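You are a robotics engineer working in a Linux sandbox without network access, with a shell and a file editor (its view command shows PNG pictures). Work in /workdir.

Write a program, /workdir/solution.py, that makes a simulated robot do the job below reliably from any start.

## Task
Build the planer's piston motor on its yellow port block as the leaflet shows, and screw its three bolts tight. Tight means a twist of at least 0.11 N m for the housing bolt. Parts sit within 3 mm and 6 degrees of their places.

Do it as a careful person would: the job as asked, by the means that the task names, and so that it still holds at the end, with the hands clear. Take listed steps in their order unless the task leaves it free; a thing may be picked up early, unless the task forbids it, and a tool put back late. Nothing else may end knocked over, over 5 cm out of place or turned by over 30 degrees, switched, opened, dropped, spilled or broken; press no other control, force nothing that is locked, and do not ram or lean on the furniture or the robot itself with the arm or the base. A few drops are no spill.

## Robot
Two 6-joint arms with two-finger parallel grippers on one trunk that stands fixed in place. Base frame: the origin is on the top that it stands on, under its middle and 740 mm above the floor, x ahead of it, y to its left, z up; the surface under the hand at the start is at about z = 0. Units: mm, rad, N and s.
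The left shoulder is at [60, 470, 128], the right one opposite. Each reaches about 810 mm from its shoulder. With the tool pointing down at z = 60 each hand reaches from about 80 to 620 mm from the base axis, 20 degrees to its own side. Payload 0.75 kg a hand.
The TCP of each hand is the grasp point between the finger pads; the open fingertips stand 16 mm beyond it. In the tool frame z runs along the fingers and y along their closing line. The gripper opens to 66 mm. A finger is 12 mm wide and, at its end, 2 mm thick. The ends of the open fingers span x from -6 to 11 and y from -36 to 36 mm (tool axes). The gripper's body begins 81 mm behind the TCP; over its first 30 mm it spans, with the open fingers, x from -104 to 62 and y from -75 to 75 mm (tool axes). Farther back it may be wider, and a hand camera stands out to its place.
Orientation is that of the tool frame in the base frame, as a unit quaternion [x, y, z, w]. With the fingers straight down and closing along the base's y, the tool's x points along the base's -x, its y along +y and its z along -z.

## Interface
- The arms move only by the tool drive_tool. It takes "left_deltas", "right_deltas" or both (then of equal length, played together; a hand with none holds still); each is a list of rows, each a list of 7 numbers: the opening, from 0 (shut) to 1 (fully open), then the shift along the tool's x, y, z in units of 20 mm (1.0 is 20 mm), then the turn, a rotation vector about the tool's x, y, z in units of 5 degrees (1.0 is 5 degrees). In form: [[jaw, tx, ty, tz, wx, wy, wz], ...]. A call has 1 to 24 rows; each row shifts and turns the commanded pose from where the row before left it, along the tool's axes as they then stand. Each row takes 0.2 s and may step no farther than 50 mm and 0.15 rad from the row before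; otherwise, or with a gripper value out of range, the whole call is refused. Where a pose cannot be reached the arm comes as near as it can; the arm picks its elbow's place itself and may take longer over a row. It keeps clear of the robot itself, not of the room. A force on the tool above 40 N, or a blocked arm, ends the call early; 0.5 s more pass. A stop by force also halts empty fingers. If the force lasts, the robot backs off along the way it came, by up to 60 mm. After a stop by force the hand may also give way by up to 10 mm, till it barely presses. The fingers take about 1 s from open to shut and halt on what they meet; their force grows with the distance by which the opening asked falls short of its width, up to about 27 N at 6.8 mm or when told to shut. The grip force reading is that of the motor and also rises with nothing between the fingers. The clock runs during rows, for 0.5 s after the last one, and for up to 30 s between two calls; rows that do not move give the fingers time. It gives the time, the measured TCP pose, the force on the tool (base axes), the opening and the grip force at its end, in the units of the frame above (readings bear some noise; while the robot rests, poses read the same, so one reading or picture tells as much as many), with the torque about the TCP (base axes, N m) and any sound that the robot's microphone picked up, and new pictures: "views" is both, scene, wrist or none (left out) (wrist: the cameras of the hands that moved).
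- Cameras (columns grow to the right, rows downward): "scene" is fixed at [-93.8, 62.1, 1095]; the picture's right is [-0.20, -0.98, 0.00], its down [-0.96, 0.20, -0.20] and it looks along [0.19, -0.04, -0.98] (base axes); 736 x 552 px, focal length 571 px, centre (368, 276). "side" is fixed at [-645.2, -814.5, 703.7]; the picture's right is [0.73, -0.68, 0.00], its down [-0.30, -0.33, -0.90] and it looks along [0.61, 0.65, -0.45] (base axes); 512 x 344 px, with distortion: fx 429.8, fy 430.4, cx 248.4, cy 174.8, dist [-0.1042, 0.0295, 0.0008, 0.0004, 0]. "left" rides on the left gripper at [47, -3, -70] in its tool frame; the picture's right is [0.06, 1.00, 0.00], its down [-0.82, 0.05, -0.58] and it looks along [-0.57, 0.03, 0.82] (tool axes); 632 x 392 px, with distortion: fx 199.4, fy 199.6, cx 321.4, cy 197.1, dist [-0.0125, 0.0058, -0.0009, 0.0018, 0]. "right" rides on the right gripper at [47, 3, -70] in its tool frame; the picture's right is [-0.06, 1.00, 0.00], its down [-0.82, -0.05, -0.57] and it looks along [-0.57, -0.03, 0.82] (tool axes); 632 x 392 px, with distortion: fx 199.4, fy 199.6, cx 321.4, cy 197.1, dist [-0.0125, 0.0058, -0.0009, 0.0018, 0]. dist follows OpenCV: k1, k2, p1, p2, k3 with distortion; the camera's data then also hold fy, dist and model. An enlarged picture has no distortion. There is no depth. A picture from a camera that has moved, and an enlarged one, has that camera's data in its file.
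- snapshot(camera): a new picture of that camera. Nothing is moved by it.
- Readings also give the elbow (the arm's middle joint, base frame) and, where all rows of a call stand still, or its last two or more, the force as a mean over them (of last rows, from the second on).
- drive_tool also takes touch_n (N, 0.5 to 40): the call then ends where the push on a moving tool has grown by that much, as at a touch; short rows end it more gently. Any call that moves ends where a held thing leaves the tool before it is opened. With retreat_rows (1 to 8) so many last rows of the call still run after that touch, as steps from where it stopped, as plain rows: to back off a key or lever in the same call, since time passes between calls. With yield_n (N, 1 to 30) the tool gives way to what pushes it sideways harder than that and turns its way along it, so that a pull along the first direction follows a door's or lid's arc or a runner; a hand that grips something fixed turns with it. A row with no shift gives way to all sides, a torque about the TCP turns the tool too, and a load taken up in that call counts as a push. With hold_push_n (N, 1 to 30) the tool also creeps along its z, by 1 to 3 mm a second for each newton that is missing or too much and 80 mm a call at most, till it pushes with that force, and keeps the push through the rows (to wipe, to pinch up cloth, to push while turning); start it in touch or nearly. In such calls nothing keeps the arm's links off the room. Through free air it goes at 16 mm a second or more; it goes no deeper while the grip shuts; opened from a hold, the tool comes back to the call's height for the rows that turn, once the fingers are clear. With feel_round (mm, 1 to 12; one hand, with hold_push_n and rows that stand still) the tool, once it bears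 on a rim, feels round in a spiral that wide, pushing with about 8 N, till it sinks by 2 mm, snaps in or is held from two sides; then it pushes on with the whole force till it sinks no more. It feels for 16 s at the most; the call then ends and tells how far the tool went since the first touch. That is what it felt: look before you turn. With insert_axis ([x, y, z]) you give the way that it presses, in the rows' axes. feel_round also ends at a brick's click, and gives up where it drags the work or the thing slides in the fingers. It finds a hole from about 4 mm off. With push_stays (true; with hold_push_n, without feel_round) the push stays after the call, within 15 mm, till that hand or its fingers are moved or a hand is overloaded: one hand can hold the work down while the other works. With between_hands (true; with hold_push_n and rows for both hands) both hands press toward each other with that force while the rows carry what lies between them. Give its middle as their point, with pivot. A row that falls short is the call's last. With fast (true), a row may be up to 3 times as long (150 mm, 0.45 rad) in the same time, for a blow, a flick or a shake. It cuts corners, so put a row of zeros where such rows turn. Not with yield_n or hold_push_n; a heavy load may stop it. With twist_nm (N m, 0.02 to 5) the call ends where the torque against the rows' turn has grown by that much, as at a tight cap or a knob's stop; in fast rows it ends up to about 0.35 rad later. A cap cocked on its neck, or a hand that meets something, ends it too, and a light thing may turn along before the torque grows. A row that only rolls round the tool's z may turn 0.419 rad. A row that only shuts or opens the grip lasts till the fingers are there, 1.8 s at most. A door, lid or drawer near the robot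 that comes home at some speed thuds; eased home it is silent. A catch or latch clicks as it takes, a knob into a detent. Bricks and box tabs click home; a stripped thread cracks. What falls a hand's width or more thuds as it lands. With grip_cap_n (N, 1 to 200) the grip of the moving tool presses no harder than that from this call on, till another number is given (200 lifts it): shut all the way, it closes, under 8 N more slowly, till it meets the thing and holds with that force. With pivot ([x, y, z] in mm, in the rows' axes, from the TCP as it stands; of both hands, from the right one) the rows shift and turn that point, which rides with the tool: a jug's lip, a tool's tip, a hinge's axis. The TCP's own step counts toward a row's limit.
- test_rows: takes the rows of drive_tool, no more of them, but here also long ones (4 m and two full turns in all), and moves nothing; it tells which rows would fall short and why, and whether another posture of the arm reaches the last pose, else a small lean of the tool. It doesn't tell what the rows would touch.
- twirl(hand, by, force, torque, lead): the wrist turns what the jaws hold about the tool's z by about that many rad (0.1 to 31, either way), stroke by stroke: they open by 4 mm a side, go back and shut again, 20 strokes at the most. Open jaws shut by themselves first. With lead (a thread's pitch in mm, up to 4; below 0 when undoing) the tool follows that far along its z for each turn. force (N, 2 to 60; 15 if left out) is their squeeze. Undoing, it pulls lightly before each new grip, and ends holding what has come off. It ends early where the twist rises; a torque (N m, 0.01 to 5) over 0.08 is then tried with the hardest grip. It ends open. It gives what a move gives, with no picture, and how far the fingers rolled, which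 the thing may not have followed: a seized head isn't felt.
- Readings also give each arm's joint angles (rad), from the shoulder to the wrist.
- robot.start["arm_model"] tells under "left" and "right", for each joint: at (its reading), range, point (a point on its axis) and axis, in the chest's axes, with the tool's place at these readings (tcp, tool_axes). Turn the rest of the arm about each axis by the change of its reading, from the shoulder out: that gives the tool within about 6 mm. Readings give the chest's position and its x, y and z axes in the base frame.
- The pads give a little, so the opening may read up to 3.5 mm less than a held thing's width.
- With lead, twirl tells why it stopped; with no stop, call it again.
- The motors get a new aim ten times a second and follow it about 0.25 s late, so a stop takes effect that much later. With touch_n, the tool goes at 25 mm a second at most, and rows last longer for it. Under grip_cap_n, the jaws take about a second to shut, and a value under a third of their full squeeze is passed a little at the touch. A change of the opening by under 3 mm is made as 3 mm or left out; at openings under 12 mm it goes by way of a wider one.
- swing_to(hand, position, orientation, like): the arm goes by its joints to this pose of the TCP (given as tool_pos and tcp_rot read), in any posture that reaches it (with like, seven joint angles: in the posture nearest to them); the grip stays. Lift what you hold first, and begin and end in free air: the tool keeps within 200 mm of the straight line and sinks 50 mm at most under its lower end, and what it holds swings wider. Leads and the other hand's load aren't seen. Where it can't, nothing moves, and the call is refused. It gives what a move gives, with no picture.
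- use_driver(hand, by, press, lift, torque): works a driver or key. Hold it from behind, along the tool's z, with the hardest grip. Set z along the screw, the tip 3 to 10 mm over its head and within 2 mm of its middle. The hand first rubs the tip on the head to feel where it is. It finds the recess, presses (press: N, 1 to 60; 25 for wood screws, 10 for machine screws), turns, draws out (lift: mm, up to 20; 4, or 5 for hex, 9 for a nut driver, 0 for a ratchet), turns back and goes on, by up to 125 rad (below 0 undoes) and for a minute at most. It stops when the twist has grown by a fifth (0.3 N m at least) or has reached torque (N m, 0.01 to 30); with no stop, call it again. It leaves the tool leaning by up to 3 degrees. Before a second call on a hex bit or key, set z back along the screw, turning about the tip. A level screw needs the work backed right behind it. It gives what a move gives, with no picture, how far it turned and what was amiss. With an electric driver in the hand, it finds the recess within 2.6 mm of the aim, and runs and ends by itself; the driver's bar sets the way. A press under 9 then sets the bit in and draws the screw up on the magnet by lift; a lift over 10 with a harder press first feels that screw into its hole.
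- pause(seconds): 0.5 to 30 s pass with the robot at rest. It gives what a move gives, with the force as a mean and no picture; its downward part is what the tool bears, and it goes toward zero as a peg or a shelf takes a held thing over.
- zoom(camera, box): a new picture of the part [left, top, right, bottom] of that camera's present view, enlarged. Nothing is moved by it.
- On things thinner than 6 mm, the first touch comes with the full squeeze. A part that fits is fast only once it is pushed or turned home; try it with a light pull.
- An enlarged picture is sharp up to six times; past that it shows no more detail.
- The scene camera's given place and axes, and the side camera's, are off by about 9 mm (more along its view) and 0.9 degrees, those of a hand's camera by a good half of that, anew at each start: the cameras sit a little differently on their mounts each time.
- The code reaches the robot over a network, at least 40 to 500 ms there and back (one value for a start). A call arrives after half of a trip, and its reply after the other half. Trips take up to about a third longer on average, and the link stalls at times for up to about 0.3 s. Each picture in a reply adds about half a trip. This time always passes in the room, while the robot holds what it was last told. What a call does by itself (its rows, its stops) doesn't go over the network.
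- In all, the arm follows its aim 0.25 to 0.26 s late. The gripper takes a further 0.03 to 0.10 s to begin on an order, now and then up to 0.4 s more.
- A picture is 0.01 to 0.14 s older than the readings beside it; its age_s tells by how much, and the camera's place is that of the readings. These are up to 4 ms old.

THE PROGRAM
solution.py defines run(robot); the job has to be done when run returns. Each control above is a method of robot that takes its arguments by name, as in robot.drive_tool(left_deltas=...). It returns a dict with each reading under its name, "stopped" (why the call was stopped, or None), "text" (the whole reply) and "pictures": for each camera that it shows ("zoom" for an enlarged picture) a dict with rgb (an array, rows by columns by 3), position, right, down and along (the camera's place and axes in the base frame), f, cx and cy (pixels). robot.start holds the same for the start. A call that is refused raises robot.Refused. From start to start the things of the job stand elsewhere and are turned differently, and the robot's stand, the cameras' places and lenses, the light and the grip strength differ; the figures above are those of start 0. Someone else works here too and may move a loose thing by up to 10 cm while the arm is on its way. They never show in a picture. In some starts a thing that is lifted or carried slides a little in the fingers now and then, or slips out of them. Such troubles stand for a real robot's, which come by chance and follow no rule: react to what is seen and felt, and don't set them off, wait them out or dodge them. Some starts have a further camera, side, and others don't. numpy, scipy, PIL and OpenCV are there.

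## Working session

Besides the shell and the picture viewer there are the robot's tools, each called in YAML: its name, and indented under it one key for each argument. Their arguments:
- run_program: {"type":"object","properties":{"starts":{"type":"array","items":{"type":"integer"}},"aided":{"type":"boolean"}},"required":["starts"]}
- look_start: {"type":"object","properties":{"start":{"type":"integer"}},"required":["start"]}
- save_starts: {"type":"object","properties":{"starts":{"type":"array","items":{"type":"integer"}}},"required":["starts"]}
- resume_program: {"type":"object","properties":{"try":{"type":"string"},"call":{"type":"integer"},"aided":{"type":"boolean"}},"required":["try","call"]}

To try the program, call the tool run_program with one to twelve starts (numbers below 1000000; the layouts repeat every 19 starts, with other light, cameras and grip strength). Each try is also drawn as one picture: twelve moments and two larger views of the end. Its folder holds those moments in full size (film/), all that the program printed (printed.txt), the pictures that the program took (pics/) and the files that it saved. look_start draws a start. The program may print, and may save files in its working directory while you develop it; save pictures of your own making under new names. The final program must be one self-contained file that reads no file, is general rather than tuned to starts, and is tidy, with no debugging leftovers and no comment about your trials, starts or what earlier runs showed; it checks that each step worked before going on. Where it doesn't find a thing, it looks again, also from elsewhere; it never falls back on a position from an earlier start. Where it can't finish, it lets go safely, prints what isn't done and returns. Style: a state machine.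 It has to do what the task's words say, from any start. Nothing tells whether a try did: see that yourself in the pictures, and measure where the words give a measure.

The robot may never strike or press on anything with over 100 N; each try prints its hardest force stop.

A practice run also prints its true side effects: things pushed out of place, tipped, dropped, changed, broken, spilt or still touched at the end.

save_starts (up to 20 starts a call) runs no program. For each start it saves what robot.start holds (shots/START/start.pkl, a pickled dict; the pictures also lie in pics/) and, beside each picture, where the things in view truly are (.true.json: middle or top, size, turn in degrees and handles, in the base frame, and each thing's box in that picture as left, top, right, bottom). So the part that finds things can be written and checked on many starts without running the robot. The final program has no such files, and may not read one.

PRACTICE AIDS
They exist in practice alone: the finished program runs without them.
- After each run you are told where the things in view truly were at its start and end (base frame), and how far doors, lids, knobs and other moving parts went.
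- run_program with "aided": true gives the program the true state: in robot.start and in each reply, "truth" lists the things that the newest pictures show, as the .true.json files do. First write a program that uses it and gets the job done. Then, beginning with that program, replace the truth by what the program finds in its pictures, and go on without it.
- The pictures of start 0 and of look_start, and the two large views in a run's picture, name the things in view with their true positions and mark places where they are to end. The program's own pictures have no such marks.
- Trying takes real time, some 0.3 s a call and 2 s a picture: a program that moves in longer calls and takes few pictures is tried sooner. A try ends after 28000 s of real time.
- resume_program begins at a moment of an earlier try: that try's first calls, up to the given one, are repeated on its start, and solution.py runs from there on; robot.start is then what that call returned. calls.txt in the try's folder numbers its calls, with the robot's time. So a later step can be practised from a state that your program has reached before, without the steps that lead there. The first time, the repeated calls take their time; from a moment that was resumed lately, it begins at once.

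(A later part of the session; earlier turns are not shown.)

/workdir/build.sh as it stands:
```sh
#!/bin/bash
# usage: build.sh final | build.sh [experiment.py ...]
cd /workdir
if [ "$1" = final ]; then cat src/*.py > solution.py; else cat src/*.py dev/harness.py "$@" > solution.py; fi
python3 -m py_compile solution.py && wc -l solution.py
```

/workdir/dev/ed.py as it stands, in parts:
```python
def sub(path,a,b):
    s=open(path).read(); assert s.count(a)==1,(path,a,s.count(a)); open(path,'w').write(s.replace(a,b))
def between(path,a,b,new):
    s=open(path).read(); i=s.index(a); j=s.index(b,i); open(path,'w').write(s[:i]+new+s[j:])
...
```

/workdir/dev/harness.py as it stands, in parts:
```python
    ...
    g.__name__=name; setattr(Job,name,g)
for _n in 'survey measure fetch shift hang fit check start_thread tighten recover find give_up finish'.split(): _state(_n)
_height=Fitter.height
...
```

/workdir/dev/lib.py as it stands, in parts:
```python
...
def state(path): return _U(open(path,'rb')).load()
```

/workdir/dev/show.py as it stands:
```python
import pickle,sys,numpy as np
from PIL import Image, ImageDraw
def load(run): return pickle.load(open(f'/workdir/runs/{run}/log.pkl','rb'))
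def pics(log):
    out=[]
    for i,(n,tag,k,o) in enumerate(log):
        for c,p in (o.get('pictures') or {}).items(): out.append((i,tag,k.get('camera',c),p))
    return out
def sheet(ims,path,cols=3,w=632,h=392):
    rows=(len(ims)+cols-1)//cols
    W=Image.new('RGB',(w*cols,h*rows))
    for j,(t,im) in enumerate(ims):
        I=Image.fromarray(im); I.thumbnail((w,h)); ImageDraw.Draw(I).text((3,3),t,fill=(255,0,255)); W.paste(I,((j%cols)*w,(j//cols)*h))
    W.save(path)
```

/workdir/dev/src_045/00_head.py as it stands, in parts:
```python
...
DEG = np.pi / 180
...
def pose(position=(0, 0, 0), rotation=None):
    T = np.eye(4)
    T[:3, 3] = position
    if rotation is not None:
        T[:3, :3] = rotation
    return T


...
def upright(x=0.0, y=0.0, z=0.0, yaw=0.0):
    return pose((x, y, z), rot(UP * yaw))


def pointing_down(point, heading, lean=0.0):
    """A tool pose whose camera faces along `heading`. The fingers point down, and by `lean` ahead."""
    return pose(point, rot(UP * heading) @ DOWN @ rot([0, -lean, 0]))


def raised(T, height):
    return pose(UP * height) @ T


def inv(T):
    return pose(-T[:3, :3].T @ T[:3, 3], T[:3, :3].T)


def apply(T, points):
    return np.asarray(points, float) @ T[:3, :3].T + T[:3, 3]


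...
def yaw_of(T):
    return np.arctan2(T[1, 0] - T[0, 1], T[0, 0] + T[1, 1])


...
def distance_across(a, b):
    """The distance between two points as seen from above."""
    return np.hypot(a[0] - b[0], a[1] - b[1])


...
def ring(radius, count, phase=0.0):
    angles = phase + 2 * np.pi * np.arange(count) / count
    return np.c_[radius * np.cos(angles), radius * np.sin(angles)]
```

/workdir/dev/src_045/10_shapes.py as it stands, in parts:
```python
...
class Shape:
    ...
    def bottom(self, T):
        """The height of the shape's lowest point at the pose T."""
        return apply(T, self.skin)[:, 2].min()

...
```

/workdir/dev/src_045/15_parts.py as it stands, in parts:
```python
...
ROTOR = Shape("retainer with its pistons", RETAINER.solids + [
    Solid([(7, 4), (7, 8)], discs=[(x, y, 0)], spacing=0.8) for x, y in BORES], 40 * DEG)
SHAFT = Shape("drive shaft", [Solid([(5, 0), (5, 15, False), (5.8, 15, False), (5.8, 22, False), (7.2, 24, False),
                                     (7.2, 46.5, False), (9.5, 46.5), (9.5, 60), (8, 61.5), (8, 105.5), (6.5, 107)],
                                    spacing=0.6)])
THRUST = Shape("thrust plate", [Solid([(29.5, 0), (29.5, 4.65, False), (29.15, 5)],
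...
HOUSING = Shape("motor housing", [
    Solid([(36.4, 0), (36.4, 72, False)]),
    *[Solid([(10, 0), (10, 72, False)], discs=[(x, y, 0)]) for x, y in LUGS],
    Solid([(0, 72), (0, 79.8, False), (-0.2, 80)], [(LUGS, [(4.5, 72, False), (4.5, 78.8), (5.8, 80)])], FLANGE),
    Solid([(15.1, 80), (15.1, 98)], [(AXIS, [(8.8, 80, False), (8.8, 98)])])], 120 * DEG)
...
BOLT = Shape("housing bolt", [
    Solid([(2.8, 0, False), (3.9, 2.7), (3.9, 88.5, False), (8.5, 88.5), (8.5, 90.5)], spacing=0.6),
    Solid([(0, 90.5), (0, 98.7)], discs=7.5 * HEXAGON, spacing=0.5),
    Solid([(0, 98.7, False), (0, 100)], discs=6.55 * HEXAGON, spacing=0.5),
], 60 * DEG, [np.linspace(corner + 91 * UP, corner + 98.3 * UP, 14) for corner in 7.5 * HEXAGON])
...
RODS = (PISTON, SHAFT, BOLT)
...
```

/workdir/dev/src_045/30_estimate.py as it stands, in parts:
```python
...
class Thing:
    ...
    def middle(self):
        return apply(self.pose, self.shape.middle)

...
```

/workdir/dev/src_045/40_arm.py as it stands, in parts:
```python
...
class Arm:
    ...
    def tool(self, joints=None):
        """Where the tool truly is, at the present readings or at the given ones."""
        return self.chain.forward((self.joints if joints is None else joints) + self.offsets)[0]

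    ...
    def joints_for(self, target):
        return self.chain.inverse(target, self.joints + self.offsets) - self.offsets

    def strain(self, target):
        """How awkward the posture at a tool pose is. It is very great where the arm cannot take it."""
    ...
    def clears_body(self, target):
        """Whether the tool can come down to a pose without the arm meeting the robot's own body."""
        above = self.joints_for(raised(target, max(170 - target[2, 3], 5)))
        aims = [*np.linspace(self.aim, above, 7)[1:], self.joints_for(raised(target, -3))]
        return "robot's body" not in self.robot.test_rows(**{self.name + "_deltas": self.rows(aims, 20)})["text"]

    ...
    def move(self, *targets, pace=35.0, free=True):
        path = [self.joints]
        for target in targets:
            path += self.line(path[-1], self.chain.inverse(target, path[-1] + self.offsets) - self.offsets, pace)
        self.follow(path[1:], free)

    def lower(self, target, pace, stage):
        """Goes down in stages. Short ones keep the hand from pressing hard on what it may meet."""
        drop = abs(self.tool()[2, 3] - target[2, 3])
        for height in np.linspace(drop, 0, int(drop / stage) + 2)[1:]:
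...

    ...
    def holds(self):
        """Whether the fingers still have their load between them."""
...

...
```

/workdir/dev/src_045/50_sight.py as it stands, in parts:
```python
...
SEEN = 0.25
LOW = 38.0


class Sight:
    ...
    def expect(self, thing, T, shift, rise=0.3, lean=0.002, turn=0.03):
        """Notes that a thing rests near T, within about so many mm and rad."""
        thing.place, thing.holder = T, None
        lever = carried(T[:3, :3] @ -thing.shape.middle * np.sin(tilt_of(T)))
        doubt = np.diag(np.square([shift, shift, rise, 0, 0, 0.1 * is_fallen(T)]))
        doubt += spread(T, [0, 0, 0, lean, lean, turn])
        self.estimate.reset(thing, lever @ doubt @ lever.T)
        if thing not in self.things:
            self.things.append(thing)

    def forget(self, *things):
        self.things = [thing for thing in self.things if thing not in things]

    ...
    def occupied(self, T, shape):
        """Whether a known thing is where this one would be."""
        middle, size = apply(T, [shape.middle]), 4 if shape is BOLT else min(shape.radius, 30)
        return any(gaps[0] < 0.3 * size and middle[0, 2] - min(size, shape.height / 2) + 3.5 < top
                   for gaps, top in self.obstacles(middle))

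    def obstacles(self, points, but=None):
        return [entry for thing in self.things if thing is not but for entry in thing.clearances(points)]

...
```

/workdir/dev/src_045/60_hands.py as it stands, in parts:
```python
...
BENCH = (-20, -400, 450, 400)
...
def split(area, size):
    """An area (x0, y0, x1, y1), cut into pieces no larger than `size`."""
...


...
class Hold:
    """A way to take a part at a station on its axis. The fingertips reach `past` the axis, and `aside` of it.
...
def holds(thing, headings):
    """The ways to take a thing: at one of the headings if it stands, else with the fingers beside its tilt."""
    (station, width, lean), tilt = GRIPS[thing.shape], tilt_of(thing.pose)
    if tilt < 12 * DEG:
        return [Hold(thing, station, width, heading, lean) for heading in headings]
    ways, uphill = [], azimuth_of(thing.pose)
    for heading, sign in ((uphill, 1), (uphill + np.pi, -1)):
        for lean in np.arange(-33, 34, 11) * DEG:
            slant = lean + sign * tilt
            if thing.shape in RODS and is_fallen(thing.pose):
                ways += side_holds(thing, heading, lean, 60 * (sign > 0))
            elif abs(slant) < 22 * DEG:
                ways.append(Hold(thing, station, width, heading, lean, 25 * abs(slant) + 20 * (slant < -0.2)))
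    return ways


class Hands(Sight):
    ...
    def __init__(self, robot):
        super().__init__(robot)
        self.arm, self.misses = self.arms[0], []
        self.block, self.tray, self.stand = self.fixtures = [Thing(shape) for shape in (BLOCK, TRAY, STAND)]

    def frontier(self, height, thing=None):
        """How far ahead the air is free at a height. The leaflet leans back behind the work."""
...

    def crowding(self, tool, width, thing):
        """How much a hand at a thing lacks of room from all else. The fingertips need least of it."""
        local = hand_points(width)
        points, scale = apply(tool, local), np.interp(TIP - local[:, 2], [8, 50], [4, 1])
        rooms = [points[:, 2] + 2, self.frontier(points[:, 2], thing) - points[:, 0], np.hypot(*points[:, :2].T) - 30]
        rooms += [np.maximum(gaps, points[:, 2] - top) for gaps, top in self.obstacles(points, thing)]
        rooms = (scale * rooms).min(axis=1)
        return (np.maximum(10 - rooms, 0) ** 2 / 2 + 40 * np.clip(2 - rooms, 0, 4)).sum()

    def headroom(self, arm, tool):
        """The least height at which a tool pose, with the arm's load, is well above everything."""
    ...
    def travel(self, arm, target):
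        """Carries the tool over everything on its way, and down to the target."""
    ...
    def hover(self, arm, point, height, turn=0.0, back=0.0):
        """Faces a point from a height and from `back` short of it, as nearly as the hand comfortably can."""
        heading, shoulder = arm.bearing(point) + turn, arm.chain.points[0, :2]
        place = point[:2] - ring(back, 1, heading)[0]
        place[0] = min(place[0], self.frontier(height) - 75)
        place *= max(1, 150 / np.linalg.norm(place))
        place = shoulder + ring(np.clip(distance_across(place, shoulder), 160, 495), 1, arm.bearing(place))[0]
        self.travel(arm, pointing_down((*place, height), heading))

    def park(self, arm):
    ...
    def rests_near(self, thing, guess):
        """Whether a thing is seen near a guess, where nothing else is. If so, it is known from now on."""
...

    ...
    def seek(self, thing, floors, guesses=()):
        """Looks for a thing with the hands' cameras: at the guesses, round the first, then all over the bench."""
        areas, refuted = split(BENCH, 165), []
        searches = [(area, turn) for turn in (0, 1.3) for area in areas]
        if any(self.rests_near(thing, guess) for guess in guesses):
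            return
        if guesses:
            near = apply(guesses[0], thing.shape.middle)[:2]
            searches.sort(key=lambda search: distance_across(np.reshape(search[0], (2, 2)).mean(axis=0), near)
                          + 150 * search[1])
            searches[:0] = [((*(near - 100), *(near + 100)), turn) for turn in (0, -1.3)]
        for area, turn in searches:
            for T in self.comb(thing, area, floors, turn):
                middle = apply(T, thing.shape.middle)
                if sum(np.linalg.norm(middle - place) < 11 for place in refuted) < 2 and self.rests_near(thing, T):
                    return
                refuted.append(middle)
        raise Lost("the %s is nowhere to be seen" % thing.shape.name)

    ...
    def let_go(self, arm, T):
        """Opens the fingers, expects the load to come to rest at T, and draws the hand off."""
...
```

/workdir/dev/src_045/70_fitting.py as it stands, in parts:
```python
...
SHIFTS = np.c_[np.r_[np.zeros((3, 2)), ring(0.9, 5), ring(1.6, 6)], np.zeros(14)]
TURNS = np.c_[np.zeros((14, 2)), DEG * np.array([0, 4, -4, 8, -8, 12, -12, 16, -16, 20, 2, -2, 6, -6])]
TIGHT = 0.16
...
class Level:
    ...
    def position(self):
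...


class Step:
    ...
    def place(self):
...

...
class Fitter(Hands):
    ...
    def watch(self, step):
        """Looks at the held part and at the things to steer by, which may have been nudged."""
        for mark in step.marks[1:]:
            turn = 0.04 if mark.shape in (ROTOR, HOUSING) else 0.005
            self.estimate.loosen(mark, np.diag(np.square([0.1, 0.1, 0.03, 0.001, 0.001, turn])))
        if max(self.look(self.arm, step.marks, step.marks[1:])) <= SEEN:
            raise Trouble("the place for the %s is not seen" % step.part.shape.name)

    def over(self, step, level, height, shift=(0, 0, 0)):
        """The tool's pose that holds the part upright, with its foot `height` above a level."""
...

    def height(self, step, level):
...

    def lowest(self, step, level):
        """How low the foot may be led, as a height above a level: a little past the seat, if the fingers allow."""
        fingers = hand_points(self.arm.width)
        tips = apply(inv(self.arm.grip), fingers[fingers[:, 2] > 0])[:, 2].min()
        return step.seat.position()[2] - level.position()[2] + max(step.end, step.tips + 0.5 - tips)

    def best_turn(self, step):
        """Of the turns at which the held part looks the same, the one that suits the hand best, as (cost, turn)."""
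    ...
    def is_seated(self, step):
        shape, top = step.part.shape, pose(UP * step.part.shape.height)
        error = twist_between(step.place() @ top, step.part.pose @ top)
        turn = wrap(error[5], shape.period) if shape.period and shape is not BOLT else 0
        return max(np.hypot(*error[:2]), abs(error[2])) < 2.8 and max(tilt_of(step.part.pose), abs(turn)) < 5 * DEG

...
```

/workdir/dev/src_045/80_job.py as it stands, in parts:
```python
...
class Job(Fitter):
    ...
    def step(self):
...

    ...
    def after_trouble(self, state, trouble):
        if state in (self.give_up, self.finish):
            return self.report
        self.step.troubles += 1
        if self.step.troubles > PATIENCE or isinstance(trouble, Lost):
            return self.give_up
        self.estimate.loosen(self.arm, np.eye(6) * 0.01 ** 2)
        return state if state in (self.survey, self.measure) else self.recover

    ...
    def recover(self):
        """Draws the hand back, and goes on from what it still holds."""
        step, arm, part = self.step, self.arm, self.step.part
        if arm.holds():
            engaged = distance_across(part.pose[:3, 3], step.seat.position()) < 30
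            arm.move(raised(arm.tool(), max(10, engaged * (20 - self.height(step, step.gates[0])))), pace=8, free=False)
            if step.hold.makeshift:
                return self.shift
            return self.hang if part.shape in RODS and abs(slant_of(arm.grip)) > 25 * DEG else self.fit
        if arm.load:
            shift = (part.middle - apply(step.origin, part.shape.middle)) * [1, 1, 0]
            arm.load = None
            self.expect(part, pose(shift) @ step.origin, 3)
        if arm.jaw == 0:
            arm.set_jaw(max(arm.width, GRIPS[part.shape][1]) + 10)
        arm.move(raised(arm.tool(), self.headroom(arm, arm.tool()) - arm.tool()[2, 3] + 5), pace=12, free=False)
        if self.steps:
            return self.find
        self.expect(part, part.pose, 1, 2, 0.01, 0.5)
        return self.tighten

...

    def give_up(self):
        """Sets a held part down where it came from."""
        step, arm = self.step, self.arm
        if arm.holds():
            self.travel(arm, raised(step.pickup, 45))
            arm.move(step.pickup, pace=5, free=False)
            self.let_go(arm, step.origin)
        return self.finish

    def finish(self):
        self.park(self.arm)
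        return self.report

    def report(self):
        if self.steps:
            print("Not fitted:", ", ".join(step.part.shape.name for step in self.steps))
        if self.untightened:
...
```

```bash
cd /workdir/dev; cat ed.py; cat > e50.py <<'E'
from ed import *
sub(P,"""(8, 105.5), (6.5, 107)],
                                    spacing=0.6)])""","""(8, 105.5), (6.5, 107)],
                                    spacing=0.6)], 40 * DEG)""")
sub(F,"TURNS = np.c_[np.zeros((14, 2)), DEG * np.array([0, 4, -4, 8, -8, 12, -12, 16, -16, 20, 2, -2, 6, -6])]",
      "TURNS = np.c_[np.zeros((12, 2)), DEG * np.array([0, 10, -10, 20, 5, -5, 15, -15, 0, 10, -10, 20])]")
sub(F,"turn = 0.04 if mark.shape in (ROTOR, HOUSING) else 0.005","turn = {ROTOR: 0.17, HOUSING: 0.04}.get(mark.shape, 0.005)")
sub(F,"if shape.period and shape is not BOLT else 0","if shape.period and shape not in RODS else 0")
sub(H,"""    if tilt < 12 * DEG:
        return [Hold(thing, station, width, heading, lean) for heading in headings]
""","""    if tilt < 12 * DEG:
        return [Hold(thing, station, width, heading, lean - back * DEG, 5 * back)
                for heading in headings for back in ([0] if thing.shape in RODS else [0, 8, 16, 24])]
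""")
sub(A,'''        """Whether the tool can come down to a pose without the arm meeting the robot's own body."""
        above = self.joints_for(raised(target, max(170 - target[2, 3], 5)))
        aims = [*np.linspace(self.aim, above, 7)[1:], self.joints_for(raised(target, -3))]
''','''        """Whether the tool can come down to a pose, and all round it, without the arm meeting the robot's body."""
        above = self.joints_for(raised(target, max(170 - target[2, 3], 5)))
        around = [self.joints_for(pose((x, y, -3)) @ target) for x, y in ring(4, 4)]
        aims = [*np.linspace(self.aim, above, 7)[1:], *around]
''')
sub(H,"""        place[0] = min(place[0], self.frontier(height) - 75)
""","""        place[0] = np.clip(place[0], 40, self.frontier(height) - 75)
""")
sub(H,"""        self.travel(arm, pointing_down((*place, height), heading))
""","""        height = self.headroom(arm, pointing_down((*place, height), heading))
        self.travel(arm, pointing_down((*place, height), heading))
""")
sub(H,"""        self.arm, self.misses = self.arms[0], []""","""        self.arm, self.misses, self.suspects = self.arms[0], [], []""")
sub(H,"""        areas, refuted = split(BENCH, 165), []
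        searches = [(area, turn) for turn in (0, 1.3) for area in areas]
""","""        searches = [(area, turn) for turn in (0, 1.3) for area in split(BENCH, 165)]
""")
sub(H,"""                middle = apply(T, thing.shape.middle)
                if sum(np.linalg.norm(middle - place) < 11 for place in refuted) < 2 and self.rests_near(thing, T):
                    return
                refuted.append(middle)
""","""                self.suspects.append(apply(T, thing.shape.middle))
                visits = (np.linalg.norm(self.suspects - self.suspects[-1], axis=1) < 11).sum()
                if visits <= 2 and self.rests_near(thing, T):
                    return
""")
sub(H,"""            self.things.append(thing)
        return thing in self.things
""","""            self.things.append(thing)
            self.suspects = []
        return thing in self.things
""")
sub(S,"""        middle, size = apply(T, [shape.middle]), 4 if shape is BOLT else min(shape.radius, 30)
        return any(gaps[0] < 0.3 * size and middle[0, 2] - min(size, shape.height / 2) + 3.5 < top
                   for gaps, top in self.obstacles(middle))
""","""        middle, size = apply(T, [shape.middle]), 4 if shape is BOLT else min(shape.radius, 30)
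        trunk = [np.hypot(*middle[0, :2]) - TRUNK], np.inf
        return any(gaps[0] < 0.3 * size and middle[0, 2] - min(size, shape.height / 2) + 3.5 < top
                   for gaps, top in [trunk, *self.obstacles(middle)])
""")
sub(S,'"""Whether a known thing is where this one would be."""','"""Whether a known thing, or the robot\'s trunk, is where this one would be."""')
sub(S,"LOW = 38.0\n","LOW = 38.0\nTRUNK = 30.0\n")
sub(H,"np.hypot(*points[:, :2].T) - 30]","np.hypot(*points[:, :2].T) - TRUNK]")
sub(J,"""        if state in (self.give_up, self.finish):
            return self.report
""","""        ending = [self.give_up, self.release, self.finish, self.report]
        if state in ending:
            return ending[ending.index(state) + 1]
""")
sub(J,"""            engaged = distance_across(part.pose[:3, 3], step.seat.position()) < 30
            arm.move(raised(arm.tool(), max(10, engaged * (20 - self.height(step, step.gates[0])))), pace=8, free=False)
""","""            arm.move(raised(arm.tool(), max(10, self.depth(step) + 20)), pace=8, free=False)
""")
sub(F,"""    def lowest(self, step, level):""",'''    def depth(self, step):
        """How far the part's foot is below its first gate. It is far below 0 where the part is elsewhere."""
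        near = distance_across(step.part.pose[:3, 3], step.seat.position()) < 30
        return -self.height(step, step.gates[0]) if near else -np.inf

    def lowest(self, step, level):''')
between(J,'    def give_up(self):','    def finish(self):','''    def give_up(self):
        """Carries a held part back to where it came from, unless it is stuck in the motor."""
        if self.arm.holds() and self.depth(self.step) < 0:
            self.travel(self.arm, raised(self.step.pickup, 45))
        return self.release

    def release(self):
        """Lowers a held part till it bears on something, and lets go of it."""
        arm = self.arm
        if arm.holds():
            with contextlib.suppress(Trouble):
                arm.lower(raised(arm.tool(), -arm.load.shape.bottom(arm.load.pose)), 5, 6)
            self.let_go(arm, arm.load.pose)
        return self.finish

''')
E
python3 e50.py; cd ..; sed -i 's/ recover find give_up finish/ recover find give_up release finish/' dev/harness.py; ./build.sh; diff <(cat dev/src_045/*) <(cat src/*.py) | head -150
```

```text
def sub(path,a,b):
    s=open(path).read(); assert s.count(a)==1,(path,a,s.count(a)); open(path,'w').write(s.replace(a,b))
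def between(path,a,b,new):
    s=open(path).read(); i=s.index(a); j=s.index(b,i); open(path,'w').write(s[:i]+new+s[j:])
HD,SHP,P,V,FI,ES,A,S,H,F,J=['/workdir/src/%s.py'%n for n in '00_head 10_shapes 15_parts 20_vision 25_fingers 30_estimate 40_arm 50_sight 60_hands 70_fitting 80_job'.split()]
2204 solution.py
312c312
<                                     spacing=0.6)])
---
>                                     spacing=0.6)], 40 * DEG)
947c947
<         """Whether the tool can come down to a pose without the arm meeting the robot's own body."""
---
>         """Whether the tool can come down to a pose, and all round it, without the arm meeting the robot's body."""
949c949,950
<         aims = [*np.linspace(self.aim, above, 7)[1:], self.joints_for(raised(target, -3))]
---
>         around = [self.joints_for(pose((x, y, -3)) @ target) for x, y in ring(4, 4)]
>         aims = [*np.linspace(self.aim, above, 7)[1:], *around]
1051a1053
> TRUNK = 30.0
1245c1247
<         """Whether a known thing is where this one would be."""
---
>         """Whether a known thing, or the robot's trunk, is where this one would be."""
1246a1249
>         trunk = [np.hypot(*middle[0, :2]) - TRUNK], np.inf
1248c1251
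<                    for gaps, top in self.obstacles(middle))
---
>                    for gaps, top in [trunk, *self.obstacles(middle)])
1348c1351,1352
<         return [Hold(thing, station, width, heading, lean) for heading in headings]
---
>         return [Hold(thing, station, width, heading, lean - back * DEG, 5 * back)
>                 for heading in headings for back in ([0] if thing.shape in RODS else [0, 8, 16, 24])]
1365c1369
<         self.arm, self.misses = self.arms[0], []
---
>         self.arm, self.misses, self.suspects = self.arms[0], [], []
1377c1381
<         rooms = [points[:, 2] + 2, self.frontier(points[:, 2], thing) - points[:, 0], np.hypot(*points[:, :2].T) - 30]
---
>         rooms = [points[:, 2] + 2, self.frontier(points[:, 2], thing) - points[:, 0], np.hypot(*points[:, :2].T) - TRUNK]
1406c1410
<         place[0] = min(place[0], self.frontier(height) - 75)
---
>         place[0] = np.clip(place[0], 40, self.frontier(height) - 75)
1408a1413
>         height = self.headroom(arm, pointing_down((*place, height), heading))
1454a1460
>             self.suspects = []
1473,1474c1479
<         areas, refuted = split(BENCH, 165), []
<         searches = [(area, turn) for turn in (0, 1.3) for area in areas]
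---
>         searches = [(area, turn) for turn in (0, 1.3) for area in split(BENCH, 165)]
1484,1485c1489,1491
<                 middle = apply(T, thing.shape.middle)
<                 if sum(np.linalg.norm(middle - place) < 11 for place in refuted) < 2 and self.rests_near(thing, T):
---
>                 self.suspects.append(apply(T, thing.shape.middle))
>                 visits = (np.linalg.norm(self.suspects - self.suspects[-1], axis=1) < 11).sum()
>                 if visits <= 2 and self.rests_near(thing, T):
1487d1492
<                 refuted.append(middle)
1586c1591
< TURNS = np.c_[np.zeros((14, 2)), DEG * np.array([0, 4, -4, 8, -8, 12, -12, 16, -16, 20, 2, -2, 6, -6])]
---
> TURNS = np.c_[np.zeros((12, 2)), DEG * np.array([0, 10, -10, 20, 5, -5, 15, -15, 0, 10, -10, 20])]
1632c1637
<             turn = 0.04 if mark.shape in (ROTOR, HOUSING) else 0.005
---
>             turn = {ROTOR: 0.17, HOUSING: 0.04}.get(mark.shape, 0.005)
1644a1650,1654
>     def depth(self, step):
>         """How far the part's foot is below its first gate. It is far below 0 where the part is elsewhere."""
>         near = distance_across(step.part.pose[:3, 3], step.seat.position()) < 30
>         return -self.height(step, step.gates[0]) if near else -np.inf
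> 
1731c1741
<         turn = wrap(error[5], shape.period) if shape.period and shape is not BOLT else 0
---
>         turn = wrap(error[5], shape.period) if shape.period and shape not in RODS else 0
1827,1828c1837,1839
<         if state in (self.give_up, self.finish):
<             return self.report
---
>         ending = [self.give_up, self.release, self.finish, self.report]
>         if state in ending:
>             return ending[ending.index(state) + 1]
1994,1995c2005
<             engaged = distance_across(part.pose[:3, 3], step.seat.position()) < 30
<             arm.move(raised(arm.tool(), max(10, engaged * (20 - self.height(step, step.gates[0])))), pace=8, free=False)
---
>             arm.move(raised(arm.tool(), max(10, self.depth(step) + 20)), pace=8, free=False)
2027,2028c2037,2044
<         """Sets a held part down where it came from."""
<         step, arm = self.step, self.arm
---
>         """Carries a held part back to where it came from, unless it is stuck in the motor."""
>         if self.arm.holds() and self.depth(self.step) < 0:
>             self.travel(self.arm, raised(self.step.pickup, 45))
>         return self.release
> 
>     def release(self):
>         """Lowers a held part till it bears on something, and lets go of it."""
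>         arm = self.arm
2030,2032c2046,2048
<             self.travel(arm, raised(step.pickup, 45))
<             arm.move(step.pickup, pace=5, free=False)
<             self.let_go(arm, step.origin)
---
>             with contextlib.suppress(Trouble):
>                 arm.lower(raised(arm.tool(), -arm.load.shape.bottom(arm.load.pose)), 5, 6)
>             self.let_go(arm, arm.load.pose)
```

```bash
cd /workdir; cd dev; python3 - <<'E'
from lib import *
job=state(glob.glob('/workdir/runs/045_start4/state_*_check6.pkl')[0])
arm=job.arms[0]; part=job.plates[2]
for h in holds(part,yaw_of(job.rail.pose)+np.array([0,np.pi])):
    print('%.0f %.0f'%(h.heading/DEG,h.lean/DEG),h.awkwardness,'%.0f %.0f'%(job.crowding(h.tool(),h.opening,part),arm.strain(h.tool())))
job.steps.pop(0); step=job.step; job.arm=arm
for h in holds(part,[-np.pi/2]):
    part.holder=None; arm.grip=inv(h.tool())@part.pose; arm.load=part; arm.width=58; part.holder=arm
    c,t=job.best_turn(step); arm.grip=arm.grip@upright(yaw=t); print('%.0f'%(h.lean/DEG),'cost %.0f'%c,job.lowest(step,step.seat),job.over(step,step.gates[0],20)[:3,3],arm.strain(job.over(step,step.gates[0],20)))
E
```

```text
-91 0 0 0 0
-91 -8 40 0 0
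-91 -16 80 0 0
-91 -24 120 0 0
89 0 0 0 62
89 -8 40 0 38
89 -16 80 0 30
89 -24 120 0 55
0 cost 0 -0.9652083540019731 [216.1   -5.74 197.68] 0.0036394116391751793
-8 cost 4 -0.41338812237284017 [213.01  -7.43 197.29] 2.0563435375802928
-16 cost 7 0.13252257783895338 [222.    -4.32 196.56] 2.9506319851083522
-24 cost 7 0.6570082749327089 [224.18  -2.81 195.5 ] 3.7794934461730874
```

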